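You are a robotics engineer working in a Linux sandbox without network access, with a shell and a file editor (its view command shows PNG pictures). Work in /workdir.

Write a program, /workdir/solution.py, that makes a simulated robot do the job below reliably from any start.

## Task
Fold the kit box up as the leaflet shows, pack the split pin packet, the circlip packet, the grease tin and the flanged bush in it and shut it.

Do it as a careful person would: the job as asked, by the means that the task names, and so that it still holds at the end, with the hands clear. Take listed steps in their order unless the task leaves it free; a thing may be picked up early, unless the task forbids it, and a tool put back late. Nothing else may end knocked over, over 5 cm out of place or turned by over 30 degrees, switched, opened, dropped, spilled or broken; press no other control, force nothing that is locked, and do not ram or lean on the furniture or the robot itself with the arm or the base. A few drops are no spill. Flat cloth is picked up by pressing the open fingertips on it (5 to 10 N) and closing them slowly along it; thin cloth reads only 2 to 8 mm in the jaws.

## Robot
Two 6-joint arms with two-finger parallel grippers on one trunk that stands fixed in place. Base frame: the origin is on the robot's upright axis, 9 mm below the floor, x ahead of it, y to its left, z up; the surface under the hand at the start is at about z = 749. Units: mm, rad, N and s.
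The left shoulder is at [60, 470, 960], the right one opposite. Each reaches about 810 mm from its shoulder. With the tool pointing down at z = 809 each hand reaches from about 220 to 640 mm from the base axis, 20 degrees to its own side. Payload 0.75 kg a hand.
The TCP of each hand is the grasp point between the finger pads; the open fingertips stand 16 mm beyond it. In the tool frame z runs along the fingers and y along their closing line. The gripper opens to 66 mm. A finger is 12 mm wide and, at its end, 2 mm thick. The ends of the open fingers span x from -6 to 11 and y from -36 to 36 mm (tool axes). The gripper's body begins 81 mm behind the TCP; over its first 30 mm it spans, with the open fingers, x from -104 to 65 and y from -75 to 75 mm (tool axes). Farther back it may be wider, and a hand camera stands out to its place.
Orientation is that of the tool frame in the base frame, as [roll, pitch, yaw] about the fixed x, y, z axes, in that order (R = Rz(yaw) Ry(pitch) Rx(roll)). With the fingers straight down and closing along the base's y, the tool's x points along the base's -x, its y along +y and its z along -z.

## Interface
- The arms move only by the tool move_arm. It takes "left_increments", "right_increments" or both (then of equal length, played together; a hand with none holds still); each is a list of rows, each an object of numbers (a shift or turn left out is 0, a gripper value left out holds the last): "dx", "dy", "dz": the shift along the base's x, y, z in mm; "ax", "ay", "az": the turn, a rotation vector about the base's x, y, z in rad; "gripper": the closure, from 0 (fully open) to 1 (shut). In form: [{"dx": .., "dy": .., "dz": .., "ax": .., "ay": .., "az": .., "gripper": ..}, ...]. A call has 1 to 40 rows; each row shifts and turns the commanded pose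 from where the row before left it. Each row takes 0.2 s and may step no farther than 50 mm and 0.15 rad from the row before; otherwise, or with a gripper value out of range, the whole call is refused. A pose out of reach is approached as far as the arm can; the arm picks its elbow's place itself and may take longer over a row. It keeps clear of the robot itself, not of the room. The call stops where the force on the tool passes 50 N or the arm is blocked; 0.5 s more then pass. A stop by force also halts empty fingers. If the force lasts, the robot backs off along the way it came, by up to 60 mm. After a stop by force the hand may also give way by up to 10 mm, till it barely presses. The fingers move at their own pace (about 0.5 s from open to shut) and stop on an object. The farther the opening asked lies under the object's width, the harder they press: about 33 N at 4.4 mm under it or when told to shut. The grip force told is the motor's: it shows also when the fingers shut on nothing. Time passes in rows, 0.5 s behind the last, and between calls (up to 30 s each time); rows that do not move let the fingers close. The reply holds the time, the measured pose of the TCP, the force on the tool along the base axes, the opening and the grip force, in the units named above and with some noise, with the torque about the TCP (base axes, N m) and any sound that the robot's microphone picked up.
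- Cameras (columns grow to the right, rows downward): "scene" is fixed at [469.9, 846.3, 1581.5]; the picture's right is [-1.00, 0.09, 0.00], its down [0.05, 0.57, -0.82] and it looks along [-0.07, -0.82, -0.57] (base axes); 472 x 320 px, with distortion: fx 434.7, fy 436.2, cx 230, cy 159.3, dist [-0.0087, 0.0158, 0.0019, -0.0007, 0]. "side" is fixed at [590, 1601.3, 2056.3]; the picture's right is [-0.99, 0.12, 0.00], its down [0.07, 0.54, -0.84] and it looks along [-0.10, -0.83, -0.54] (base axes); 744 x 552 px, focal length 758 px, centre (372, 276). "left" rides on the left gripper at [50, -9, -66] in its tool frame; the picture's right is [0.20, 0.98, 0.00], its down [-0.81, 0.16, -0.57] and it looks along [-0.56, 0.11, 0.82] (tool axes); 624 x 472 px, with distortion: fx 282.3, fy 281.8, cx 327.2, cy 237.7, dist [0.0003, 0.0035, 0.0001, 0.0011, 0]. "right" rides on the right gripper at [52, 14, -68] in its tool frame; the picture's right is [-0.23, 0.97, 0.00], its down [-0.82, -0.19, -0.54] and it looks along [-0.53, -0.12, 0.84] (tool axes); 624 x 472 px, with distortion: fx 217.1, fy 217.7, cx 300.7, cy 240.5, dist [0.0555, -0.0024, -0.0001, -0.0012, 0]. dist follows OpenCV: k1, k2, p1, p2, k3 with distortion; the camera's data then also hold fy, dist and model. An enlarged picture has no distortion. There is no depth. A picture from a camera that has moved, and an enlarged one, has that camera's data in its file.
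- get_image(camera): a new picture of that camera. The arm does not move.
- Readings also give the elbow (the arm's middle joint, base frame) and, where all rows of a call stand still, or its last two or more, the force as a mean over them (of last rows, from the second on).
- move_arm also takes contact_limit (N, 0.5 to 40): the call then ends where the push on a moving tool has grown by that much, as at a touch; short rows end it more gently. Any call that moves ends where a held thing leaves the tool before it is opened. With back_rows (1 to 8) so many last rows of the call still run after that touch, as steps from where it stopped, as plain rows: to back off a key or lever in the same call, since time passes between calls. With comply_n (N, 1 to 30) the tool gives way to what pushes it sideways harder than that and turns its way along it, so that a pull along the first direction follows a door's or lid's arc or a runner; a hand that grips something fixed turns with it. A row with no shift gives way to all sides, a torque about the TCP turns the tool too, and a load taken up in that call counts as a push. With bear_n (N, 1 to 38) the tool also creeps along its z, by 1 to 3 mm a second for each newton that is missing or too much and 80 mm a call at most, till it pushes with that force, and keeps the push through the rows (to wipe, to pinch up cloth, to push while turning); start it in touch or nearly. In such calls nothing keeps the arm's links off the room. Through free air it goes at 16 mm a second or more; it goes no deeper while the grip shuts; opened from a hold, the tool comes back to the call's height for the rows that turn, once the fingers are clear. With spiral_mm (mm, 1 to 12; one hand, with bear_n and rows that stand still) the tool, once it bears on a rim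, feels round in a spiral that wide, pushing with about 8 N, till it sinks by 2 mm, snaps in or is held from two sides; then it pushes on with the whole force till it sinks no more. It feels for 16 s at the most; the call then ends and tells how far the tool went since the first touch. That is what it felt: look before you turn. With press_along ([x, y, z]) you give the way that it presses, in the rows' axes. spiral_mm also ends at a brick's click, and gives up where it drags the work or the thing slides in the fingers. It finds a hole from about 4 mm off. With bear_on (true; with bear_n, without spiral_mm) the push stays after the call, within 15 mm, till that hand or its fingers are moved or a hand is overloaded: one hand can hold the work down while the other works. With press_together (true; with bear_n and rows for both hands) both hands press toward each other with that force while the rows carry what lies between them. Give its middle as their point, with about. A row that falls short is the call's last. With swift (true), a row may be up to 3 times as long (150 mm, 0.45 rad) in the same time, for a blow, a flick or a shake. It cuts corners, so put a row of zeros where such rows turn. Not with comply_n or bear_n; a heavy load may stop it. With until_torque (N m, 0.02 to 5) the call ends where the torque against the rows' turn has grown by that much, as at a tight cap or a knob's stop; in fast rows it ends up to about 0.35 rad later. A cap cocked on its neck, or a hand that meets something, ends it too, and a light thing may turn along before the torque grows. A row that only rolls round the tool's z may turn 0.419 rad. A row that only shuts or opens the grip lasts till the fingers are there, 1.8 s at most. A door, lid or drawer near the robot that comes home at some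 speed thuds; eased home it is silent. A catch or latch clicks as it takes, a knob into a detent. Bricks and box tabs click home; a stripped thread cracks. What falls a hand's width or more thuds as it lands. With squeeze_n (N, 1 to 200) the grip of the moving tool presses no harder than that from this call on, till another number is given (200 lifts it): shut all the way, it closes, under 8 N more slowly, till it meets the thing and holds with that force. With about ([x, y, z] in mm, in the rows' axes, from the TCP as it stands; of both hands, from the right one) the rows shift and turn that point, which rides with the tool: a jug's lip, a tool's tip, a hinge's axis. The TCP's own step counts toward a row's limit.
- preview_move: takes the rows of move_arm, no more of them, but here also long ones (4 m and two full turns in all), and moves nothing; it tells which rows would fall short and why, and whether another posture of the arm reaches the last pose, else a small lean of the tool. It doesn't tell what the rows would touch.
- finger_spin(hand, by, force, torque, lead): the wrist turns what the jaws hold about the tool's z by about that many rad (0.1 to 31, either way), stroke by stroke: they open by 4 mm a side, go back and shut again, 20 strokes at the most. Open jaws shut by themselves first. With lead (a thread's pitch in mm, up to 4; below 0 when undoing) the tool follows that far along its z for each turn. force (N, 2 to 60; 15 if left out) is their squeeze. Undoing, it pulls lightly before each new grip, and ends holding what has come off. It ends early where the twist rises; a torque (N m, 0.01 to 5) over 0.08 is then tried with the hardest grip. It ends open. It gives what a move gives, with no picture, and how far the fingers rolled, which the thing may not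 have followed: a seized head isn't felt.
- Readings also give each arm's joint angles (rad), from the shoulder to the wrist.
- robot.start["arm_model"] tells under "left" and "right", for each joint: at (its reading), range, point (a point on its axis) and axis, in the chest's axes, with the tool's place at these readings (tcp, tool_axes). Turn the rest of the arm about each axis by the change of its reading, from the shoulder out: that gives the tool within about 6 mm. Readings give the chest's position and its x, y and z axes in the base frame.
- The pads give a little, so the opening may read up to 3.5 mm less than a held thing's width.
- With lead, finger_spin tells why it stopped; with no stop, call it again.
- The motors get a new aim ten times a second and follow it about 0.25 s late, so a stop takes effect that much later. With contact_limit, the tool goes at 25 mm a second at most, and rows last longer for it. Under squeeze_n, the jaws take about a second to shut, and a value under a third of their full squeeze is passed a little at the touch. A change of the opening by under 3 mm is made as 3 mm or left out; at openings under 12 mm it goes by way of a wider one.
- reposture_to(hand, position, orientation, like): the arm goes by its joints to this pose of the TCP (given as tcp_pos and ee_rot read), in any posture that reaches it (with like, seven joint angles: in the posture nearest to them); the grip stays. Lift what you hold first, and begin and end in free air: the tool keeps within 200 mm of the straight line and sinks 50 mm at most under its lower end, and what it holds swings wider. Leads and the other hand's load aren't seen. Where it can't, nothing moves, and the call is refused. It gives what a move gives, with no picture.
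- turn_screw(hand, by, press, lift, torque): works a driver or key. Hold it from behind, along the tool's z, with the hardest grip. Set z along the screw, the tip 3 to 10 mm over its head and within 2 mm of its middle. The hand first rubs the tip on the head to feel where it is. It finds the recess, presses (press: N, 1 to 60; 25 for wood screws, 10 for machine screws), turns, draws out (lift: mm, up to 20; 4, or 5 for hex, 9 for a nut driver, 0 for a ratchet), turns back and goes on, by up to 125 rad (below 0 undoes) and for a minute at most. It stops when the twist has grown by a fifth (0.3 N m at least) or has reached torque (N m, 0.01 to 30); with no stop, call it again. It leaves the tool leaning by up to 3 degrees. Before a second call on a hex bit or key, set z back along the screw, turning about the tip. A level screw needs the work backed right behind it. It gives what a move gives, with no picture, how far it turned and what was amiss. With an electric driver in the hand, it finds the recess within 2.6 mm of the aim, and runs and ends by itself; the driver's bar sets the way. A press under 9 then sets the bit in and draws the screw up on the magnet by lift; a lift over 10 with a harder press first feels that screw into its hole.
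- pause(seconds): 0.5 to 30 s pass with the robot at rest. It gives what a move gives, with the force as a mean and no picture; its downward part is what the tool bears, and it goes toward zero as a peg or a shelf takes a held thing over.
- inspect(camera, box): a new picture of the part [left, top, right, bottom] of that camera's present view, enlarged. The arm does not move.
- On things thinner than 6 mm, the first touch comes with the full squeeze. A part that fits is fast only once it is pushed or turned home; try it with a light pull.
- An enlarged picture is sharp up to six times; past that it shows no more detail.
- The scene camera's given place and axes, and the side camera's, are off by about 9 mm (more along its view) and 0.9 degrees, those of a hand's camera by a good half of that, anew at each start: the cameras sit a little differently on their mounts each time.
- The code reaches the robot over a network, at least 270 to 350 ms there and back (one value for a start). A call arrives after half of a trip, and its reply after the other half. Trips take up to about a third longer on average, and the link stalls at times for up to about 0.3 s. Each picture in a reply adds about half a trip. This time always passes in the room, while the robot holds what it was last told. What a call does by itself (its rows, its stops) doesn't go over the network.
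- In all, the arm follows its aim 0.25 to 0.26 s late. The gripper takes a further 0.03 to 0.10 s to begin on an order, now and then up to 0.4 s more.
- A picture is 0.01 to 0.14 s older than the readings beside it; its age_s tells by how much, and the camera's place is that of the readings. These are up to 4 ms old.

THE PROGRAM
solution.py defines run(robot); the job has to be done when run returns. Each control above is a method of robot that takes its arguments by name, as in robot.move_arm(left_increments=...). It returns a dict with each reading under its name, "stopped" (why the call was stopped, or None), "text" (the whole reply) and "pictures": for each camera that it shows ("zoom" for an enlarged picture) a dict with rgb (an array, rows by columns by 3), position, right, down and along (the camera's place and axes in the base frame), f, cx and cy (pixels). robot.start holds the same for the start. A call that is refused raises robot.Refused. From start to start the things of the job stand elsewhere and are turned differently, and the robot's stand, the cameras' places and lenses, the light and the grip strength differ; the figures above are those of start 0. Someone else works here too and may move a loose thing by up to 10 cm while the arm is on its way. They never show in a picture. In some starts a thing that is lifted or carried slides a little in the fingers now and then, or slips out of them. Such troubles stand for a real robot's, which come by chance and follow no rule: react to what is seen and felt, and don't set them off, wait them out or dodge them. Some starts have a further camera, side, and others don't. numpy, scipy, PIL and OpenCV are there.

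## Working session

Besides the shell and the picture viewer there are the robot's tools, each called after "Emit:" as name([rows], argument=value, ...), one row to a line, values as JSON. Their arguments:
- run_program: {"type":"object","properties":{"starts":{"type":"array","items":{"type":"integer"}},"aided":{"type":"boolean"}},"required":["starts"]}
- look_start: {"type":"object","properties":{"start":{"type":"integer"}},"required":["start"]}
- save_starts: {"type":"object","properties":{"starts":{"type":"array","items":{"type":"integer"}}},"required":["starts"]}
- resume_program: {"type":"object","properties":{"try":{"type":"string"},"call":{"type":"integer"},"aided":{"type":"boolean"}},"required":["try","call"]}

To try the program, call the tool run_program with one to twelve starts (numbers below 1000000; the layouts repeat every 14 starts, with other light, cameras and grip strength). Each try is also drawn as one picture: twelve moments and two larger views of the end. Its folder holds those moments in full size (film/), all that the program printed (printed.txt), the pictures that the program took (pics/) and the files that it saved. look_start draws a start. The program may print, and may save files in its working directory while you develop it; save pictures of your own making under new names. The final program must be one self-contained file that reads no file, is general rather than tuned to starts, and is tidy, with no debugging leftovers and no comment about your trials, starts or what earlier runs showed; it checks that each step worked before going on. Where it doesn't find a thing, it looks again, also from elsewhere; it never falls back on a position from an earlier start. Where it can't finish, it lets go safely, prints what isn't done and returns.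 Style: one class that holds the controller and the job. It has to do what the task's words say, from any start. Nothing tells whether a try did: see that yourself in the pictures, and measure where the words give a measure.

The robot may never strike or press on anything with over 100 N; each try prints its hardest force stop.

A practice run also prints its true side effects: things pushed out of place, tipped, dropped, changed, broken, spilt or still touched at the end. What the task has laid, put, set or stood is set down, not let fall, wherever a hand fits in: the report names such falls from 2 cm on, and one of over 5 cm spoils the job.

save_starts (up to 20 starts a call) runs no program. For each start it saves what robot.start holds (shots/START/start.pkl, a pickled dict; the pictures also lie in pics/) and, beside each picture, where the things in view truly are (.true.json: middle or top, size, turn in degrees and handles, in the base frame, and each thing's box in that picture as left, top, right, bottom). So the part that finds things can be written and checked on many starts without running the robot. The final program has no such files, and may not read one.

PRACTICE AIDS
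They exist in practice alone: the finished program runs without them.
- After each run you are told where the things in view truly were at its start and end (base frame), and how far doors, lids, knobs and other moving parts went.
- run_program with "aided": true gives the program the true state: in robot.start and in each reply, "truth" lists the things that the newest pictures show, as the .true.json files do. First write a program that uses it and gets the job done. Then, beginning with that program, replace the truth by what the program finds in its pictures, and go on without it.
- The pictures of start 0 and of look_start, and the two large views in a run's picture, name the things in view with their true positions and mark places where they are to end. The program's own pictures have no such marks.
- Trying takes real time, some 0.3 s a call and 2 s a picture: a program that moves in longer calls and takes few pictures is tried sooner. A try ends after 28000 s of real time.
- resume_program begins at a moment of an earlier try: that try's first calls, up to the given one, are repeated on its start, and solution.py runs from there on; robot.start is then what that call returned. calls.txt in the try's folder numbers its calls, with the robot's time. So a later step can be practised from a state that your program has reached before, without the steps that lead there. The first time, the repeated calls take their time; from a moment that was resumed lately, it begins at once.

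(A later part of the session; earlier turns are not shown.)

```bash
cd /workdir; cat dev/core.py
```

```text
"""Folds the kit box, packs the four parts from the tray into it and shuts it.

The arms and the cameras are first calibrated on the flat blank. From then on a model of the card is
fitted to new pictures after each move, and a step is begun anew till that model shows it done. Each
step is rehearsed first, and the box is slid to where the hands have room for it.

Lengths are in mm and forces in N; joint angles are in rad, folds and the hands' leans in degrees.
"""
import collections
import contextlib
import copy
import itertools
import re

import cv2
import numpy as np
from scipy.ndimage import map_coordinates
from scipy.optimize import least_squares
from scipy.signal import fftconvolve
from scipy.spatial import ConvexHull
from scipy.spatial.transform import Rotation

inv, norm, rad = np.linalg.inv, np.linalg.norm, np.radians
deg = np.degrees  # dev
EX, EY, EZ = np.eye(3)


def rx(a):
    c, s = np.cos(a), np.sin(a)
    return np.array([[1, 0, 0], [0, c, -s], [0, s, c]])


def ry(a):
    c, s = np.cos(a), np.sin(a)
    return np.array([[c, 0, s], [0, 1, 0], [-s, 0, c]])


def rz(a):
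    c, s = np.cos(a), np.sin(a)
    return np.array([[c, -s, 0], [s, c, 0], [0, 0, 1]])


def turn(vector):
    return cv2.Rodrigues(np.array(vector, float))[0]


def turn_of(matrix):
    return Rotation.from_matrix(matrix).as_rotvec()


def pose(rotation=None, place=(0, 0, 0)):
    frame = np.eye(4)
    frame[:3, 3] = place
    if rotation is not None:
        frame[:3, :3] = rotation
    return frame


def put(frame, points):
    return np.asarray(points, float) @ frame[:3, :3].T + frame[:3, 3]


def unit(vector):
    vector = np.asarray(vector, float)
    return vector / np.maximum(norm(vector, axis=-1, keepdims=True), 1e-9)


def heading(frame):
    return np.arctan2(frame[1, 0], frame[0, 0])


def blend(first, second, share):
    swing = turn(share * turn_of(second[:3, :3] @ first[:3, :3].T))
    return pose(swing @ first[:3, :3], first[:3, 3] + share * (second[:3, 3] - first[:3, 3]))


def lattice(spans, step):
    axes = [np.linspace(low, high, int(np.ceil((high - low) / step)) + 1) for low, high in spans]
    return np.stack(np.meshgrid(*axes, indexing='ij'), -1).reshape(-1, len(spans))


def sample(image, pixels):
    return map_coordinates(image, [pixels[..., 1], pixels[..., 0]], order=1, mode='constant')


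# The arms. Joint angles are mirrored for the left arm so that both share one model.
HANDS = {'left': -1, 'right': 1}
OTHER = {'left': 'right', 'right': 'left'}
UPPER_ARM, FOREARM, HAND = np.array([59.55, 0, 300]), 300.0, 199.8
LOW = np.array([-3.05, -1.81, 0.25, -3.05, -1.83, -3.05])
HIGH = np.array([3.05, 1.22, 3.10, 3.05, 2.19, 3.05])
GIVE = np.array([18, 4, 4, 40, 15, 40]) * 1e-3         # rad per N m
TIP = pose(place=(4.2, 0, 16))                         # the fingertips in the tool frame
OPEN = 66.0
FINGER = np.array([(x, y, z) for z, xs, ys in (
    (16, (-2, 10), (0, 2)), (-32, (-18, 21), (3, 22)), (-50, (-25, 29), (5, 26)),
    (-62, (-25, 27), (5, 26)), (-80, (-20, 15), (5, 26))) for x in xs for y in ys], float)
FINGER_FACES = np.unique(ConvexHull(FINGER).equations.round(3), axis=0)
BLOCKS = np.array([((-38, 32), (-75, 75), (-112, -81)), ((-106, -30), (-25, 25), (-135, -84)),
                   ((-32, 32), (-38, 38), (-225, -110)), ((36, 68), (-32, 32), (-92, -56))], float)
BALL = 34 * np.r_[np.eye(3), -np.eye(3), unit(list(itertools.product((1, -1), repeat=3)))]
PLATFORM = lattice([(-200, 184), (-620, 620), (772, 838)], 2000)
SHELL = np.concatenate([lattice(block, 30) for block in BLOCKS])

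# The blank, in its own frame: x to the right, y toward the lid, z up from the bench.
# Each panel: its parent, a point on its crease, the crease's axis and its outline.
CARD = 3.0
BENCH = 742.0                                          # a first guess; the cameras measure it


def both_halves(half):
    return half + [(-x, y) for x, y in reversed(half)]


PANELS = {
    'floor': (None, None, None, both_halves([(101.5, -71.5), (101.5, 71.5)])),
    'front': ('floor', (0, -71.5), -EX, both_halves([(103, -120.7), (103, -77.5), (101.5, -71.5)])),
    'top': ('front', (0, -120.7), -EX, both_halves([(99, -127.7), (99, -120.7)])),
    'inner': ('top', (0, -127.7), -EX, both_halves(
        [(39, -174.8), (41, -177.7), (71, -177.7), (73, -174.8), (96.4, -174.8), (99, -127.7)])),
    'back': ('floor', (0, 71.5), EX, both_halves([(101.3, 71.5), (101.3, 120.7)])),
    'lid': ('back', (0, 120.7), EX, both_halves([(97, 120.7), (97, 254.2)])),
    'flap': ('lid', (0, 254.2), EX, both_halves([(92.4, 254.2), (80.3, 294.3)])),
}
for _s in (1, -1):
    for _name, _parent, _point, _axis, _outline in (
            ('side', 'floor', (101.5, 0), -_s * EY,
             [(101.5, -68.2), (150.7, -68.2), (150.7, 68.2), (101.5, 68.2)]),
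            ('front ear', ('side', _s), (126.7, -68.2), -EX,
             [(104.5, -128.4), (138.8, -128.4), (148.7, -108.3), (148.7, -68.2), (104.5, -68.2)]),
            ('back ear', ('side', _s), (126.7, 68.2), EX,
             [(104.5, 68.2), (148.7, 68.2), (148.7, 104.3), (138.8, 124.5), (104.5, 124.5)]),
            ('wing', 'lid', (97, 187), -_s * EY,
             [(97, 126.8), (104.2, 128), (113.4, 133.7), (122.6, 144.1), (130.6, 157.1),
              (137.8, 171.3), (137.8, 231.2), (97, 247.3)])):
        PANELS[_name, _s] = (_parent, (_s * _point[0], _point[1]), _axis,
                             [(_s * x, y) for x, y in _outline][::_s])
CREASES = [name for name in PANELS if name != 'floor']


def rim_points():
    """Points round each panel: its number, the place, the way out, and the number of the panel creased there."""
    for number, (name, panel) in enumerate(PANELS.items()):
        ring = np.pad(panel[3], ((0, 0), (0, 1)))
        for a, b in zip(ring, np.roll(ring, -1, 0)):
            length, way = norm(b - a), unit(b - a)
            out = np.cross(way, EZ)
            crease = sum(k for k, (parent, point, axis, _) in enumerate(PANELS.values())
                         if k and (parent == name or k == number) and abs(axis @ way) > .99
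                         and abs((a[:2] - point) @ out[:2]) < 1)
            for along in np.linspace(2.5, length - 2.5, int(length / 5) + 1) if length > 8 else ():
                yield number, a + along * way, out, crease


RIMS = [np.array(column) for column in zip(*rim_points())]
BOUNDS = np.array([np.resize(ConvexHull(panel[3]).equations, (8, 3)) for panel in PANELS.values()])


class Core:
    """Controller."""
    squeeze = 200                           # the limit of the grip, in N
    dry = False                             # a rehearsal, in which the robot does not move
    clicked = False                         # the tabs were heard to click home

    def __init__(self, robot):
        self.robot = robot
        self.now = robot.start
        self.faults = RuntimeError, ValueError, cv2.error, robot.Refused
        chest = np.array(robot.start['chest position'])
        self.shoulder = {h: chest + robot.start['arm_model'][h]['point'][1] for h in HANDS}
        self.zero = {h: np.zeros(6) for h in HANDS}          # true joint angles less the readings
        self.mount = {}                                      # each hand camera in its tool frame
        self.aim = {h: pose(place=8 * EZ) @ self.reading(h) for h in HANDS}      # the commanded pose
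        self.drift = {h: np.zeros(6) for h in HANDS}         # the way each joint last moved
        self.push = {h: np.zeros(3) for h in HANDS}
        self.width = {h: self.now[h + '_gripper_width'] for h in HANDS}
        self.goal = {h: self.joints(h) for h in HANDS}
        self.lag, self.lag_spread = {}, {}
        for hand in HANDS:
            self.lag[hand] = np.r_[np.zeros(6), 2.5, 2, 6, 1.5, 3, 4, 2, 4, 2, 1.4, np.zeros(6)]
            spread = np.r_[3, 3, 4, 15, 15, 8, .5, .5, 5, 1, 2, 2, 1, 2, 1, .4, np.ones(6)]
            self.lag_spread[hand] = np.diag(spread ** 2)
            self.mount[hand] = inv(self.reading(hand)) @ self.lens_pose(robot.start['pictures'][hand])
        self.fixed = {name: self.lens_pose(shot) for name, shot in robot.start['pictures'].items()
                      if name not in HANDS}
        self.lens = {name: dict(shot, rgb=None, size=np.array(shot['rgb'].shape[1::-1]))
                     for name, shot in robot.start['pictures'].items()}
        self.rest = {'left': np.array([-.55, -.2, 1.85, 0, 1.45, 0]), 'right': np.array([.3, -.2, 1.85, 0, 1.45, 0])}
        self.box = None
        self.fold = dict.fromkeys(CREASES, 0.0)

    # ------------------------------------------------------------------ kinematics

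    def chain(self, hand, q):
        """The joints' axes, a point on each axis, and the tool frame."""
        waist = rz(q[0])
        elbow = self.shoulder[hand] + waist @ ry(q[1]) @ UPPER_ARM
        fore = waist @ ry(q[1] + q[2]) @ rz(q[3])
        wrist = elbow + FOREARM * fore[:, 2]
        tool = fore @ ry(q[4]) @ rz(q[5])
        axes = np.array([EZ, waist[:, 1], waist[:, 1], fore[:, 2], fore[:, 1], tool[:, 2]])
        points = np.array([self.shoulder[hand]] * 2 + [elbow] + [wrist] * 3)
        return axes, points, pose(tool, wrist + HAND * tool[:, 2])

    def solve(self, hand, tool, near):
        """The joint angles nearest to `near` for a tool frame; out of reach, the stretched arm."""
        wrist = tool[:3, 3] - HAND * tool[:3, 2] - self.shoulder[hand]
        upper, crank = norm(UPPER_ARM), np.arctan2(UPPER_ARM[0], UPPER_ARM[2])
        bend = np.arccos(np.clip((wrist @ wrist - upper ** 2 - FOREARM ** 2) / (2 * upper * FOREARM), -1, 1))
        lean = (np.arctan2(np.hypot(*wrist[:2]), wrist[2])
                - np.arctan2(FOREARM * np.sin(bend), upper + FOREARM * np.cos(bend)))
        waist = np.arctan2(wrist[1], wrist[0])
        m = (rz(waist) @ ry(lean + bend)).T @ tool[:3, :3]
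        q = np.array([waist, lean - crank, bend + crank, np.arctan2(m[1, 2], m[0, 2]),
                      np.arccos(np.clip(m[2, 2], -1, 1)), np.arctan2(m[2, 1], -m[2, 0])])
        if near is None:
            return q
        flipped = q + [0, 0, 0, np.pi, -2 * q[4], np.pi]
        options = [near + (x - near + np.pi) % (2 * np.pi) - np.pi for x in (q, flipped)]
        return min(options, key=lambda x: np.abs(x - near).sum())

    def reading(self, hand):
        """The tool frame as the motors tell it."""
        return pose(Rotation.from_euler('xyz', self.now[hand + '_ee_rot']).as_matrix(),
                    self.now[hand + '_tcp_pos'])

    def joints(self, hand):
        """The joint readings, refined by the tool's pose, which is told more finely."""
        if self.dry:
            return self.goal[hand]
        s = HANDS[hand]
        told = np.delete(self.now[hand + '_joint angles'], 2) * [s, 1, 1, s, 1, s]
        tool = self.reading(hand)
        axes, points, model = self.chain(hand, told)
        miss = np.r_[(tool[:3, 3] - model[:3, 3]) / .1, turn_of(tool[:3, :3] @ model[:3, :3].T) / 1e-3]
        slope = np.r_[np.cross(axes, model[:3, 3] - points).T / .1, axes.T / 1e-3]
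        return told + np.linalg.solve(slope.T @ slope + np.eye(6) / 7e-4 ** 2, slope.T @ miss)

    def tip_at(self, hand, q):
        return self.chain(hand, q + self.zero[hand])[2] @ TIP

    def joints_for(self, hand, tip, near):
        zero = self.zero[hand]
        return self.solve(hand, tip @ inv(TIP), None if near is None else near + zero) - zero

    def tip(self, hand):
        """Where the fingertips truly are."""
        return self.tip_at(hand, self.joints(hand))

    def wanted(self, hand):
        """Where the fingertips were last sent."""
        return self.tip_at(hand, self.goal[hand])

    # ------------------------------------------------------------------ motion

    def lag_terms(self, hand, q, drift, relief=0):
        """Maps the lag model (aim offset, sag, friction, local rest) to each joint's lag in rad."""
        axes, points, tool = self.chain(hand, q)
        weights = ((1, .79, .27 * points[1] + .73 * points[2]), (2, .73, .37 * points[2] + .63 * points[3]),
                   (5, .96, put(tool, (-15, 0, -106))))
        load = np.zeros(6)
        for last, mass, place in weights:
            load[:last + 1] += (np.cross(place - points, -9.81e-3 * mass * EZ) * axes).sum(1)[:last + 1]
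        slope = np.r_[np.cross(axes, tool[:3, 3] - points).T * 1e-3, axes.T * .2]
        offset = np.linalg.solve(slope.T @ slope + 1e-4 * np.eye(6), slope.T) * [1, 1, 1, .2, .2, .2]
        return 1e-3 * np.c_[offset, np.diag(load)[:, [1, 2, 4]], -np.diag(drift),
                            -np.eye(6)[1] * drift * np.abs(load - relief), np.eye(6)]

    def learn_lag(self, hand, travel):
        """Kalman update of the lag model from an arm at rest in free air."""
        q = self.joints(hand)
        terms = self.lag_terms(hand, q, self.drift[hand])
        axes, points, tool = self.chain(hand, q)
        slope = np.r_[np.cross(axes, tool[:3, 3] - points).T / .6, axes.T / 4e-3]
        miss = slope @ (q - self.solve(hand, self.aim[hand], q) - terms @ self.lag[hand])
        terms = slope @ terms
        spread = self.lag_spread[hand]
        spread[-6:, -6:] += np.diag([1, 2, 3, 2, 2, 2]) ** 2 * min(1, .1 + 3 * travel)
        gain = spread @ terms.T @ inv(terms @ spread @ terms.T + np.eye(6))
        self.lag[hand] = self.lag[hand] + gain @ miss
        self.lag_spread[hand] = spread - gain @ terms @ spread
        self.advance(hand, self.lag[hand][:6] * np.repeat((1, 1e-3), 3))
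        self.lag[hand][:6] = 0

    def advance(self, hand, step):
        self.aim[hand] = pose(turn(step[3:]) @ self.aim[hand][:3, :3], self.aim[hand][:3, 3] + step[:3])

    def row(self, hand, q, push, width):
        """The rows that bring the joints to q, with the fingertips pushing as asked."""
        self.drift[hand] = np.clip(self.drift[hand] + (q - self.goal[hand]) / 8e-4, -1, 1)
        self.goal[hand], self.push[hand], self.width[hand] = q, push, width
        axes, points, tool = self.chain(hand, q)
        torque = np.cross(axes, (tool @ TIP)[:3, 3] - points) @ push * 1e-3
        order = q - self.lag_terms(hand, q, self.drift[hand], torque) @ self.lag[hand] + GIVE * torque
        aim, last = self.chain(hand, order)[2], self.aim[hand]
        step = np.r_[aim[:3, 3] - last[:3, 3], turn_of(aim[:3, :3] @ last[:3, :3].T)]
        step /= max(1, norm(step[:3]) / 45, norm(step[3:]) / .14)
        self.advance(hand, step)
        row = dict(zip(('dx', 'dy', 'dz', 'ax', 'ay', 'az'), step.tolist()))
        return dict(row, gripper=float(np.clip(1 - width / OPEN, 0, 1)))

    def play(self, tracks, free=True):
        """Plays one list of (joints, push, width) for each hand, a row for each entry."""
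        if self.dry:
            for hand, track in tracks.items():
                self.goal[hand], self.push[hand], self.width[hand] = track[-1]
            return
        before, length, done = dict(self.goal), max(map(len, tracks.values())), 0
        while done < length:
            count = -(-(length - done) // -(-(length - done) // 40))
< truncated lines 311-435 >
... * np.array([1.25, .85])
            frame = np.r_[np.clip(middle - reach, 0, lens['size'] - 40), np.clip(middle + reach, 30, lens['size'] - 2)]
            shot = dict(self.robot.inspect(camera=camera, box=[int(v) for v in frame])['pictures']['zoom'])
        shot['name'] = camera
        if camera in HANDS:
            shot['q'] = self.joints(camera)
            shot['pose'] = self.chain(camera, shot['q'] + self.zero[camera])[2] @ self.mount[camera]
        else:
            shot['pose'] = self.fixed[camera]
        image = shot['rgb'].astype('f4')
        shot['tan'] = cv2.GaussianBlur(image[..., 0] - image[..., 2], (0, 0), .8)
        shot['hue'] = cv2.GaussianBlur(shot['tan'] / (image.sum(2) + 60), (0, 0), 1.5)
        shot['light'] = np.log(cv2.GaussianBlur(image.sum(2), (0, 0), .7) + 30)
        hidden, lumps = np.zeros(image.shape[:2], 'u1'), [PLATFORM] * (camera not in HANDS)
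        for hand in HANDS:
            arm = self.hulls(hand, self.joints(hand), self.now[hand + '_gripper_width'])
            lumps += arm[:2] if hand == camera else arm
        for lump in lumps:
            lump = put(inv(shot['pose']), lump)
            if lump[:, 2].max() > 20:
                lump[:, 2] = np.maximum(lump[:, 2], 3)
                corners = np.clip(self.pixels(shot, lump), -2e4, 2e4).astype('i4')
                cv2.fillConvexPoly(hidden, cv2.convexHull(corners), 1)
        hidden[[0, -1]] = hidden[:, [0, -1]] = 1
        shot['free'] = 1 - cv2.dilate(hidden, np.ones((9, 9))).astype('f4')
        return shot

    def seen_on(self, shot, layer, points):
        """A layer of a picture at points in the room, and whether they are in sight."""
        local = put(inv(shot['pose']), points)
        spots = self.pixels(shot, local)
        return sample(shot[layer], spots), (sample(shot['free'], spots) > .99) & (local[..., 2] > 0)

    def search(self, shots, layer, contrast, points, ways, spans, yaws, step, order=1, taken=()):
        """The level pose at which a layer falls off most along `ways` at `points`, and the share that does.

        With order 2 a rise counts as much as a fall. `taken` lists places and radii that are left out."""
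        xs, ys = (np.arange(low, high, step) for low, high in spans)
        fields = {}
        for level in np.unique(points[:, 2]):
            grid = np.stack(np.meshgrid(xs, ys, level, indexing='ij'), -1)[:, :, 0]
            total, count = 0, 0
            for shot in shots:
                view, sight = self.seen_on(shot, layer, grid)
                sight = cv2.erode(sight.astype('u1'), np.ones((5, 5)))
                slope = -np.tensordot([1, 1j], np.gradient(cv2.GaussianBlur(view, (0, 0), .8)), 1)
                total, count = total + sight * (slope / np.hypot(np.abs(slope), contrast)) ** order, count + sight
            fields[level] = total / np.maximum(count, len(shots) ** .5)
        size, best = int(norm(points[:, :2], axis=1).max() / step) + 1, (-1, None)
        for yaw in yaws:
            cells = size - np.rint((points @ rz(yaw).T)[:, :2] / step).astype(int)
            weights = np.conj((ways @ rz(yaw).T)[:, :2] @ [1, 1j]) ** order / len(points)
            score = 0
            for level, field in fields.items():
                kernel, own = np.zeros((2 * size + 1,) * 2, complex), points[:, 2] == level
                np.add.at(kernel, tuple(cells[own].T), weights[own])
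                score = score + fftconvolve(field, kernel, 'same').real
            for place, radius in taken:
                score[np.hypot(xs[:, None] - place[0], ys - place[1]) < radius] = -1
            if score.max() > best[0]:
                i, j = np.unravel_index(score.argmax(), score.shape)
                best = score.max(), pose(rz(yaw), (xs[i], ys[j], 0))
        return best

    # ------------------------------------------------------------------ the card in pictures

    @staticmethod
    def frames(fold):
        """Takes each panel from the flat blank to its folded place."""
        frames = {'floor': np.eye(4)}
        for name in CREASES:
            parent, point, axis, _ = PANELS[name]
            swing, point = turn(axis * rad(fold[name])), np.array([*point, CARD / 2])
            frames[name] = frames[parent] @ pose(swing, point - swing @ point)
        return frames

    @staticmethod
    def hits(frames, eye, points):
        """How far along each ray from the eye (1 at its point) the card is first met."""
        back = inv(list(frames.values()))[:, :3].astype('f4')
        start, rays = back @ np.r_[eye, 1][:, None].astype('f4'), back[..., :3] @ (points - eye).T.astype('f4')
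        share = (np.clip(start[:, 2:], 0, CARD) - start[:, 2:]) / (rays[:, 2:] + 1e-9)
        bounds = BOUNDS.astype('f4')
        inside = (bounds[..., :2] @ (start + share * rays)[:, :2] < .5 - bounds[..., 2:]).all(1)
        return np.where(inside & (share[:, 0] > 0), share[:, 0], np.inf).min(0)

    def rims(self, shot, box, fold, skip=1):
        """Where a face of the card should be seen to end: panel, flat point, way out, and if no card lies behind."""
        frames, eye = self.frames(fold), put(inv(box), shot['pose'][:3, 3])
        owner, flat, outward, crease = (column[::skip] for column in RIMS)
        sight = (inv(list(frames.values())) @ np.r_[eye, 1])[owner, :3] - flat
        flat, far = flat + CARD * (sight[:, 2:] > 0) * EZ, norm(sight, axis=1)
        local = put(inv(shot['pose']) @ box, self.folded(frames, owner, flat))
        angle = np.r_[90, list(fold.values())][crease]
        keep = (np.abs(sight[:, 2]) > .15 * far) & (local[:, 2] > .48 * far) & (angle > 15)
        cut = (crease == 0) & (CARD * (sight * outward).sum(1) * shot['f'] > 1.5 * far ** 2)
        owner, flat, outward, far, cut = owner[keep], flat[keep], outward[keep], far[keep], cut[keep]
        probes = np.concatenate([self.folded(frames, owner, flat + way * outward) for way in (-2, 0, 3, 7)])
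        behind = (self.hits(frames, eye, probes).reshape(4, -1) - 1) * far
        alone = np.isinf(behind[2:]).all(0)
        keep = (behind[:2] > -2).all(0) & (cut | (behind[2:] > 10).all(0))
        return owner[keep], flat[keep], outward[keep], alone[keep]

    @staticmethod
    def folded(frames, owner, flat):
        """Where points of the flat blank lie once their panels are folded."""
        stack = np.array(list(frames.values()))[owner]
        return np.einsum('nij,nj->ni', stack[:, :3, :3], flat) + stack[:, :3, 3]

    def match(self, shot, box, fold, reach, skip=1):
        """Looks across each expected rim, `reach` pixels either way, for the end of the face's colour."""
        owner, flat, outward, _ = self.rims(shot, box, fold, skip)
        frames, view = self.frames(fold), inv(shot['pose']) @ box
        spot, ahead, beyond = self.pixels(shot, put(view, [self.folded(frames, owner, flat + way)
                                                           for way in (0, outward @ rz(np.pi / 2), outward)]))
        across = unit((ahead - spot)[:, ::-1] * [1, -1])
        across *= np.sign((across * (beyond - spot)).sum(1))[:, None]
        steps = np.arange(-reach - 1, reach + 1.1, .5)
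        line = spot[:, None] + across[:, None] * steps[:, None]
        tan, light, free = (sample(shot[layer], line) for layer in ('tan', 'light', 'free'))
        shade = np.abs(light[:, :-2] - light[:, 2:])
        fall = np.maximum(tan[:, :-2] - tan[:, 2:], 10 * shade / np.hypot(shade, .12)) * (free[:, 1:-1] > .99)
        peak = (fall * (1 - .5 * (steps[1:-1] / (reach + 1)) ** 2))[:, 1:-1].argmax(1) + 1
        a, b, c = (fall[np.arange(len(spot)), peak + k] for k in (-1, 0, 1))
        shift = steps[peak + 1] + np.clip(.25 * (a - c) / np.minimum(a - 2 * b + c, -1e-6), -.5, .5)
        sought = sample(shot['free'], spot) > .99
        found = sought & (b > 3) & (b >= a) & (b >= c)
        return dict(owner=owner[found], flat=flat[found], across=across[found], sought=owner[sought], strength=b[found],
                    spot=(spot + across * shift[:, None])[found])

    def misses(self, shot, found, view, frames):
        """How many pixels each matched rim lies from where a model puts it."""
        model = self.pixels(shot, put(view, self.folded(frames, found['owner'], found['flat'])))
        return ((model - found['spot']) * found['across']).sum(1)

    def align(self, shot, slack):
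        """The camera's pose from the flat blank, starting up to `slack` rad off."""
        _, flat, outward, _ = self.rims(shot, self.box, self.fold, 2)
        view, frames = inv(shot['pose']) @ self.box, self.frames(self.fold)
        grid = np.arange(-slack, slack + 1e-6, 4 / shot['f'])
        swings = Rotation.from_rotvec(list(itertools.product(grid, grid, np.linspace(-.6, .6, 5) * slack))).as_matrix()
        inner, outer = (self.pixels(shot, put(view, flat + d * outward) @ swings.transpose(0, 2, 1)) for d in (-4, 4))
        score = (np.clip(sample(shot['hue'], inner) - sample(shot['hue'], outer), -.06, .06)
                 * sample(shot['free'], inner) * sample(shot['free'], outer)).sum(1)
        shot['pose'] = shot['pose'] @ pose(swings[score.argmax()].T)
        for reach in (10, 5, 3, 2):
            found, start = self.match(shot, self.box, self.fold, reach), shot['pose']

            def moved(x):
                return start @ pose(turn(x[:3] / 200), x[3:])
            fit = least_squares(lambda x: np.r_[self.misses(shot, found, inv(moved(x)) @ self.box, frames), x * .03],
                                np.zeros(6), loss='cauchy', f_scale=reach / 5)
            shot['pose'] = moved(fit.x)
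        shot['weight'] = np.linalg.cholesky(inv(.4 * inv(fit.jac.T @ fit.jac + 1e-4 * np.eye(6)) + .1 * np.eye(6))).T
        good = (np.abs(fit.fun[:-6]) < .8).sum()
        return good > 50 and good > (.6 if shot['name'] in HANDS else .5) * len(found['sought'])

    # ------------------------------------------------------------------ calibration

    def find_blank(self):
        """The flat blank's rough pose, from whichever camera shows it best."""
        _, flat, outward, _ = self.rims(dict(pose=pose(rx(np.pi), (0, 0, 5e3)), f=1), np.eye(4), self.fold)
        for waist in (None, .5, .9, .2):
            if waist is not None:
                self.swing('right', np.array([waist, -.2, 1.5, 0, 1.75, 0]))
            finds = []
            for camera in ('right', *self.fixed):
                shot = self.shoot(camera)
                finds.append((*self.search([shot], 'hue', .01, flat * [1, 1, 0] + BENCH * EZ, outward,
                                           ((-100, 900), (-750, 500)), rad(np.arange(0, 360, 4)), 8), shot))
            for share, place, shot in sorted(finds, key=lambda find: -find[0]):
                self.box = place @ pose(place=BENCH * EZ)
                if share > .25 and self.align(shot, .06):
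                    print('blank', shot['name'], round(share, 2))  # dev
                    return
        raise RuntimeError('the blank is not to be seen')

    def viewpoints(self, hand, count):
        """Postures that look at the blank and between them pin down the joints' zero errors."""
        random, middle = np.random.default_rng(0), put(self.box, (0, 40, 0))
        bearing = np.arctan2(*(middle - self.shoulder[hand])[1::-1])
        options = []
        for _ in range(4000):
            lean = turn((random.uniform(-.7, .7), random.uniform(-.9, .35), 0))
            tool = rz(bearing) @ lean @ rz(random.uniform(-1.7, 1.7)) @ ry(np.pi)
            sight = tool @ self.mount[hand][:3, :3] @ unit((0, -.35, 1))
            place = middle - sight * random.uniform(200, 340) - tool @ self.mount[hand][:3, 3]
            q = self.solve(hand, pose(tool, place), None)
            wrist = place - HAND * tool[:, 2]
            if (q[1] < 1.1 and .55 < q[2] < 2.9 and .45 < q[4] < 2 and abs(q[3]) < 1.3 and abs(q[5]) < 2
                    and sight[2] < -.6 and place[2] > middle[2] + 110 and min(place[0], wrist[0]) > 260
                    and put(inv(self.box), wrist)[1] < 200):
                axes, points, frame = self.chain(hand, q)
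                eye = put(frame, self.mount[hand][:3, 3])
                axes, points = np.r_[axes, tool.T, [EZ]], np.r_[points, [eye] * 3, [middle]]
                slope = np.c_[np.r_[np.cross(axes, eye - points).T, 200 * axes.T] * .03,
                              np.r_[np.c_[tool, np.eye(3)], np.zeros((3, 6))] * 5]
                options.append((q, slope.T @ slope))
                if len(options) == 150:
                    break
        known, chosen = np.eye(16), []
        for _ in range(min(count, len(options))):
            q, gain = options.pop(int(np.argmax([np.linalg.slogdet(known + gain)[1] for _, gain in options])))
            known = known + gain
            chosen.append(q)
        return sorted(chosen, key=lambda q: q[5])

    def calibrate(self):
        """Finds the joints' zero errors, the cameras' seats and the blank's pose in one fit."""
        told, rough, views, shots = dict(self.mount), self.box, [], []
        spread = np.r_[np.tile([.03, .015, .02, .05, .05, .05, .008, .008, .008, 4, 4, 4], 2), .1, 30, 30, 20]

        def unpack(x):
            x = x * spread
            for k, hand in enumerate(HANDS):
                own = x[12 * k:12 * k + 12]
                self.zero[hand], self.mount[hand] = own[:6], told[hand] @ pose(turn(own[6:9]), own[9:])
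            self.box = rough @ pose(rz(x[24]), x[25:])

        def errors(x):
            unpack(x)
            parts = [x]
            for hand, q, seen, weight in views:
                gap = inv(self.box @ seen) @ self.chain(hand, q + self.zero[hand])[2] @ self.mount[hand]
                parts.append(weight @ np.r_[200 * turn_of(gap[:3, :3]), gap[:3, 3]])
            return np.concatenate(parts)

        x = np.zeros(len(spread))
        for hand in ('right', 'left'):
            for q in self.viewpoints(hand, 9):
                self.swing(hand, q, width=OPEN)
                self.wait(.5)
                shot = self.shoot(hand)
                shots.append(shot)
                slack = np.interp(sum(view[0] == hand for view in views), (0, 1, 3, 4), (.22, .14, .14, .05))
                if self.align(shot, slack):
                    views.append((hand, shot['q'], inv(self.box) @ shot['pose'], shot['weight']))
                    x = least_squares(errors, x, loss='soft_l1', f_scale=2, max_nfev=15).x
                    unpack(x)
            self.swing(hand, self.rest[hand])
            if sum(view[0] == hand for view in views) < 4:
                raise RuntimeError(f'the {hand} camera has too few views of the blank')
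        misfits = norm(errors(x)[len(x):].reshape(-1, 6), axis=1)
        print('calibration', len(views), np.round(misfits, 1), np.abs(x).max().round(1))  # dev
        if np.percentile(misfits, 80) > 8 or misfits[-1] > 15 or np.abs(x).max() > 6:
            raise RuntimeError('the views of the blank do not agree')
        return shots
```

```bash
cd /workdir; sed -n 1,330p dev/job.py
```

```text
from see import *

# The job.
RIGHT, LEFT = 'right', 'left'
FRONT = ('front', 'top', 'inner')
NOTHING = np.zeros((0, 3))
AMPLE = 18                                             # more room than this counts for no more
HOOK = 44                                              # the opening with which the hook's way is planned
FRONT_EARS = {('front ear', 1): 90, ('front ear', -1): 90}
BACK_EARS = {('back ear', 1): 90, ('back ear', -1): 90}
PINCHED = {'front': 90, 'top': 68, 'inner': 111, **FRONT_EARS}
LOCKED = {'front': 90, 'top': 86, 'inner': 94, ('side', 1): 89, ('side', -1): 89, **FRONT_EARS}
# Ways to catch a flat edge, for pads that grip better or worse: lean, squeeze, share of the push, pull.
KNACKS = (-2.3, 10, 1.08, 4), (-2.1, 8, 1.35, 7), (-2.8, 14, 1.35, 7), (-1.9, 6, 1.2, 5)
SLOTS = (0, 32), (0, -23), (-54, 5), (54, 5)           # places in the box: two round parts, two packets
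INSIDE = 'box', 'heap'
Step = collections.namedtuple('Step', 'title action wishes done')


def ray(angle):
    return np.array([np.cos(rad(angle)), 0, np.sin(rad(angle))])


def held(point, lean=0, flip=1, slant=0):
    """Fingertips at a point, closing along x, leaning toward x and slanting toward y (degrees)."""
    return pose(ry(rad(lean)) @ rx(rad(-slant)) @ np.c_[flip * EY, flip * EX, -EZ], point)


def raised(tip, height):
    return pose(place=(0, 0, height)) @ tip


def backed(tip, way):
    return tip @ pose(place=(0, 0, -way))


def ranked(*choices):
    """All combinations of the choices, each a dict of value and cost, the cheapest first."""
    return sorted(((sum(c[v] for c, v in zip(choices, values)), values) for values in itertools.product(*choices)),
                  key=lambda entry: entry[0])


def costs(values, rate=0, best=0):
    return {value: rate * abs(value - best) if rate else 0 for value in values}


def off_platform(points):
    return np.maximum(points[:, 0] - 185, points[:, 2] - 845).min()


FLIPS, ALONG_SIDE = costs((1, -1)), costs((-45, -20, 0, 20, 45), .05)


class Job(See):
    things = NOTHING                        # points on the tray and the leaflet
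    spare = AMPLE                           # the least room that the planned moves leave
    attempt = 0                             # how often the present step has been begun before
    squared = ()                            # the sides that have been set upright
    taken = None                            # the part last grasped

    # ------------------------------------------------------------------ room

    def crease(self, name, along=0, fold=None):
        """A frame on a crease: x runs out over the flat panel, z stands on its parent's inner face."""
        parent, point, axis, _ = PANELS[name]
        out = np.cross(EZ, axis)
        return (self.box @ self.frames({**self.fold, **(fold or {})})[parent]
                @ pose(np.c_[out, -axis, EZ], np.r_[point, CARD / 2] + along * np.abs(axis)))

    def pointing(self, hand, place, lean, swivel, roll):
        """The tool's axes when it leans toward its own shoulder, or `swivel` degrees off that way."""
        bearing = np.arctan2(*(self.shoulder[hand] - place)[1::-1]) + rad(swivel)
        return rz(bearing) @ ry(rad(lean)) @ rz(rad(roll - swivel)) @ rx(np.pi)

    def arm_cloud(self, hand, q=None, width=None):
        """Points on a hand and its forearm."""
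        _, points, tool = self.chain(hand, (self.goal[hand] if q is None else q) + self.zero[hand])
        finger = FINGER + (self.width[hand] if width is None else width) / 2 * EY
        return np.concatenate([put(tool, np.r_[SHELL, finger, finger * [1, -1, 1]]),
                               *(spot + BALL for spot in np.linspace(points[2], points[3], 8))])

    def card_cloud(self, without=(), fold=None):
        """Points on the panels that stand off the bench."""
        frames = self.frames({**self.fold, **(fold or {})})
        cloud = np.concatenate([
            put(frames[name], lattice([*zip(np.min(panel[3], 0), np.max(panel[3], 0)), (1.5, 1.5)], 12))
            for name, panel in PANELS.items() if name not in without])
        return put(self.box, cloud[cloud[:, 2] > 9])

    def room(self, hand, q, width, rigid, card):
        """What an arm's posture has to spare, in about mm: to its limits, the platform, the bench, things and card."""
        rooms = [60 * min(*(q - LOW), *(HIGH - q)) - 2, 60 * (q[4] - .15)]
        if min(rooms) > -1:
            _, points, tool = self.chain(hand, q + self.zero[hand])
            finger = FINGER + width / 2 * EY
            shell = put(tool, np.concatenate([SHELL, finger, finger * [1, -1, 1]]))
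            height = shell[:, 2] - self.box[2, 3]
            rooms += [2 * (height[:len(SHELL)].min() - 3), 10 * (height.min() + 4), off_platform(shell)]
            if rooms[-1] < 30:              # the robot itself keeps clear of the platform by its readings
                rooms.append(off_platform(put(self.chain(hand, q)[2], SHELL)) + 8)
        least = min(min(rooms), 4 * min(rooms))
        for cloud, margin in ((rigid, 8), (card, -3)):
            if len(cloud) and least > -4:
                way = unit(points[3] - points[2])
                along = np.clip((cloud - points[2]) @ way, 0, FOREARM)
                gap = norm(cloud - points[2] - along[:, None] * way, axis=1).min() - 34
                local = (cloud - tool[:3, 3]) @ tool[:3, :3]
                local = local[(np.abs(local - (-19, 0, -105)) < (115, 105, 150)).all(1)]
                if len(local):
                    outside = np.maximum(BLOCKS[:, None, :, 0] - local, local - BLOCKS[:, None, :, 1])
                    local[:, 1] = np.abs(local[:, 1]) - width / 2
                    gap = min(gap, (norm(np.maximum(outside, 0), axis=2) + np.minimum(outside.max(2), 0)).min(),
                              (local @ FINGER_FACES[:, :3].T + FINGER_FACES[:, 3]).max(1).min())
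                least = min(least, gap - margin)
        return least

    def mind_platform(self, folds, margin=-6):
        """The card's points on its way through these folds, which must stay clear of the robot's platform."""
        sweep = np.concatenate([self.card_cloud(fold=fold) for fold in folds])
        gap = sweep[:, 0].min() - PLATFORM[:, 0].max() - margin
        if gap < -4:
            raise RuntimeError('the card would meet the platform')
        self.spare = min(self.spare, gap)
        return sweep

    def check_grip(self, hand, low, high):
        if not self.dry and not low < self.now[hand + '_gripper_width'] < high:
            raise RuntimeError(f'the {hand} hand has no hold')

    def postures(self, hand, tips, q=None):
        for tip in tips:
            q = self.joints_for(hand, tip, q)
            yield q

    def choose(self, hand, path, options, width=OPEN, rigid=None, card=(), need=-4):
        """The option whose path has the most room for its cost; `rigid` may hold a cloud for each of its poses."""
        rigid = self.arm_cloud(OTHER[hand]) if rigid is None else rigid
        clouds = [np.r_[self.things, cloud] for cloud in (rigid if isinstance(rigid, list) else [rigid])]
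        if self.attempt:
            extras = np.random.default_rng(self.attempt).uniform(0, 2, len(options))
            options = sorted(((cost + extra, option) for (cost, option), extra in zip(options, extras)),
                             key=lambda entry: entry[0])
        best, found = -np.inf, None
        for cost, option in options:
            least = AMPLE
            if least - cost <= best:
                break
            for q, cloud in zip(self.postures(hand, path(*option)), itertools.cycle(clouds)):
                least = min(least, self.room(hand, q, width, cloud, card))
                if least <= max(best + cost, need):
                    break
            else:
                best, found, tightest = least - cost, option, least
        if found is None:
            raise RuntimeError(f'the {hand} hand has no room')
        self.note('choose', hand[0], found, round(tightest))
        self.spare = min(self.spare, tightest)
        return found

    def route(self, hand, tip, height):
        """A way up and across till over a fingertip pose, clear of everything, or None."""
        rigid, card = np.r_[self.things, self.arm_cloud(OTHER[hand])], self.card_cloud()
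        here, last = self.wanted(hand), self.joints_for(hand, tip, None)
        best, tips, rigid = -np.inf, None, np.r_[rigid, card]
        for cost, (level, detour) in ranked(costs((70, 100, 140, 190, 250), .017), costs((0, .5, 1), 4)):
            if 12 - cost <= best:
                break
            level += self.box[2, 3]
            up, over = raised(here, max(level - here[2, 3], 0)), raised(tip, max(level - tip[2, 3], height))
            a = np.clip(self.joints_for(hand, up, self.goal[hand]), LOW + .04, HIGH - .04)
            b = self.joints_for(hand, over, last)
            shares = np.linspace(0, 1, 13)[:, None]
            across = a + shares * (b - a) + 4 * detour * shares * (1 - shares) * (self.rest[hand] - (a + b) / 2)
            least = min(12, *(self.room(hand, q, OPEN, rigid, ()) for q in across))
            if least > -5 and least - cost > best:
                best, tips = least - cost, [self.tip_at(hand, q) for q in across]
        return tips

    def reach(self, hand, tip, width, height=40):
        """Goes up, across and down to a fingertip pose."""
        tips = self.route(hand, tip, height)
        if tips is None:
            raise RuntimeError(f'the {hand} hand has no free way')
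        self.move(hand, *tips, speed=170, push=(0, 0, 0), width=(self.width[hand], width))
        self.move(hand, tip, speed=70)
        self.settle(hand)

    def lift(self, hand, height=60):
        self.move(hand, raised(self.wanted(hand), 4), speed=20, push=(0, 0, 0), free=False)
        self.withdraw(hand, raised(self.wanted(hand), height))

    def swept(self, hand, tips, width):
        return np.concatenate([self.arm_cloud(hand, q, width) for q in self.postures(hand, tips)])

    def stand(self, hand, spots, width, rigid=None, card=None):
        """Where the fingertips can stand on the flat card: level if open, and not so flat that they dig in."""
        def path(spot, lean, swivel, roll):
            place = put(self.box, (*spot, CARD))
            axes = self.pointing(hand, place, lean, swivel, roll + swivel)
            tip = pose(axes, place + (5 * abs(axes[2, 0]) + 2 * abs(axes[2, 1])) * EZ)
            return [tip, raised(tip, 35), raised(tip, 70)]
        options = ranked(spots, costs((0, 15, 25, 35, 45, 55), .1), costs(range(-90, 91, 30), .02),
                         costs((0, 180) if width else (-135, -90, -45, 0, 45, 90, 135), .01))
        options = [(cost, way) for cost, way in options if np.tan(rad(way[1])) * abs(np.sin(rad(way[3]))) < .72]
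        return path(*self.choose(hand, path, options, width, rigid, self.card_cloud() if card is None else card))[0]

    def press(self, hand, tip, width, force=14):
        self.reach(hand, raised(tip, 6), width)
        self.move(hand, tip, speed=15, push=(0, 0, -force))
        self.ease(hand)

    def ease(self, hand, most=33):
        """Lessens a hand's push so that its reading stays well under the force stop."""
        if not self.dry and self.now[hand + '_force'][2] > most + 2:
            self.move(hand, push=self.push[hand] * most / self.now[hand + '_force'][2])

    def shift(self, target):
        """Drags the flat blank to a new place under the open fingertips."""
        spots = {(x, y): norm((x, y - 40)) / 20 for x in (-40, 0, 40) for y in (0, 40, 95, 150)}
        tip = self.stand(RIGHT, spots, OPEN)
        end = target @ inv(self.box) @ tip
        self.press(RIGHT, tip, OPEN)
        way = unit(end[:3, 3] - tip[:3, 3])
        self.move(RIGHT, push=4 * way - 14 * EZ)
        self.move(RIGHT, end, speed=30)
        self.tell('dragged', RIGHT)
        self.move(RIGHT, pose(place=(self.tip(RIGHT) - end)[:3, 3] * [1, 1, 0]) @ end, speed=30, push=-14 * EZ)
        self.lift(RIGHT)
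        self.look(place=target)

    # ------------------------------------------------------------------ flat panels

    def span(self, name, foot, lean, width, flip, along, slant):
        """One fingertip stands on a panel's parent; the other lies farther out, raised by the lean."""
        low = CARD / 2 + 5 * abs(np.sin(rad(slant))) * np.cos(rad(lean)) + 2 * np.sin(rad(max(lean, 0)))
        return self.crease(name, along) @ held(np.array([foot, 0, low]) + width / 2 * ray(lean), -lean, flip, slant)

    def catch(self, name, length, foot, way):
        """Stands astride a flat panel and takes its edge off the bench; the inner finger has to bear on the card."""
        lean, squeeze, weight, pull = KNACKS[self.attempt % len(KNACKS)]
        downs = [self.span(name, foot, share * lean, length - foot, *way) for share in (1, .74, .48)]
        self.squeeze = 200
        self.reach(RIGHT, raised(downs[0], 5), OPEN)
        for down in downs:
            if self.pressing(RIGHT):
                self.move(RIGHT, raised(down, 6), speed=20, push=(0, 0, 0), free=False)
                self.move(RIGHT, width=OPEN, free=False)
            self.move(RIGHT, down, speed=10, push=-12 * EZ)
            self.tell('down', RIGHT)
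            self.move(RIGHT, width=length - foot - 2)
            self.move(RIGHT, push=-np.clip(42 - self.now['right_force'][2], 12, 24) * EZ)
            self.tell('caught', RIGHT)
            if self.dry or self.now['right_grasp_force'] > 1.5:
                break
        self.ease(RIGHT, 30)
        push, self.squeeze = weight * self.push[RIGHT] - pull * self.crease(name)[:3, 0], squeeze
        self.move(RIGHT, self.span(name, foot, 2, length - foot, *way), speed=4, push=push, width=length)
        self.tell('raised', RIGHT)
        return push

    def prise(self, name, length, alongs, top=36):
        """Raises a flat panel by its edge: one finger stands on its parent, the other draws the edge in."""
        foot = length - 58

        def path(*way):
            return [self.span(name, foot, lean, 58 + foot * lean / 90, *way) for lean in np.linspace(0, top, 6)]
        way = self.choose(RIGHT, path, ranked(FLIPS, alongs, costs(range(-20, 21, 10), .2)),
                          card=self.card_cloud([name]))
        tips, push, raised_by = path(*way), self.catch(name, length, foot, way), 0
        for part, squeeze, most in ((tips[1:3], 14, 40), (tips[3:4], 14, 30), (tips[4:], 8, 26)):
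            self.squeeze = min(self.squeeze, squeeze)
            self.move(RIGHT, *part, speed=12, push=push * min(1, most / norm(push)), width=length)
            self.tell('prised', RIGHT)
            raised_by += 7.7 * (self.dry or self.now['right_grasp_force'] > 2.5)
        back = [self.span(name, foot, lean, OPEN - 2, *way) for lean in (*np.linspace(top, 20, 4), 0)]
        self.move(RIGHT, push=-8 * EZ)
        self.move(RIGHT, tips[-1], back[0], speed=7, width=(length - foot / 2, OPEN), push=-3 * EZ)
        self.move(RIGHT, *back[1:-1], speed=30)
        self.move(RIGHT, raised(back[-2], 8), speed=20, push=(0, 0, 0))
        self.move(RIGHT, raised(back[-1], 50))
        self.look({name: raised_by})

    def undercut(self, name, length, alongs):
        """Raises a panel too slippery to prise: its edge rides up one finger, then the other presses its parent."""
        stages = ((8, -.8, 5, 0, 8), (0, -.8, 5, 0, 8), (0, 10, 3, 0, 8), (0, 10, 3, 22, 8), (-3, 30, 24, 22, 0),
                  (-17, 15, 3, 0, 0), (-20, 1.5, 0, 0, 0), (-14, 6, 0, 0, 0), (6, 12, 0, 0, 0))

        def path(flip, along, side):
            return [self.crease(name, along) @ pose(rz(-side * rad(twist)), (length + x, 0, z))
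                    @ held(-OPEN / 2 * ray(-lean), lean, flip, side * slant)
                    for x, z, lean, slant, twist in stages]
        tips = path(*self.choose(RIGHT, path, ranked(FLIPS, alongs, FLIPS), card=self.card_cloud([name])))
        inward = -self.crease(name)[:3, 0]
        self.press(RIGHT, tips[0], OPEN, 3)
        self.move(RIGHT, tips[1], speed=10, push=8 * inward - 4 * EZ)
        self.move(RIGHT, *tips[2:5], speed=25, push=np.outer((8, 8, 5.5), inward))
        self.tell('undercut', RIGHT)
        self.move(RIGHT, *tips[5:7], speed=25, push=3 * inward - np.outer((3, 12), EZ))
        self.tell('undercut', RIGHT)
        self.move(RIGHT, *tips[7:], speed=20, push=np.zeros((2, 3)), free=False)
        self.lift(RIGHT)
        self.look({name: 23})

    def bend(self, name, length, final, alongs, then=()):
        """Takes a half raised panel by its faces and turns it about its crease."""
        angle = self.fold[name]
        depth = min(17, length * np.sin(rad(angle)) - 3)

        def closing(now, flip, along, slant, lean):
            skew = rad(90 - now - lean)
            width = depth * np.tan(skew) + CARD / np.cos(skew)
            point = length * ray(now) - depth * ray(90 - lean) - (width / 2 - 1) * ray(-lean)
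            return self.crease(name, along) @ held(point, lean, flip, slant), width

        def turning(fold, flip, along, slant):
            grip = held((length - depth) * ray(fold[name]), 90 - fold[name], flip, slant)
            return self.crease(name, along, fold) @ grip

        def path(*way):
            folds = [{name: now} for now in np.linspace(90 - way[3], final, 7)] + list(then)
            return [closing(angle, *way)[0]] + [turning(fold, *way[:3]) for fold in folds]
        options = ranked(FLIPS, alongs, costs(range(-30, 31, 10), .2), costs((10, 5, 0), .2, 10))
        moving = [key for key, panel in PANELS.items() if name in (key, panel[0])]
        way = self.choose(RIGHT, path, options, 20, card=self.card_cloud(moving))
        tips, widths = zip(*[closing(now, *way) for now in np.linspace(angle, 90 - way[3], 6)])
        self.squeeze = 30
        self.reach(RIGHT, tips[0], min(widths[0] + 20, OPEN))
        self.move(RIGHT, width=0, free=False)
        self.move(RIGHT, *tips[:2], speed=8, free=False)
        self.move(RIGHT, *tips[2:], speed=15, free=False)
```

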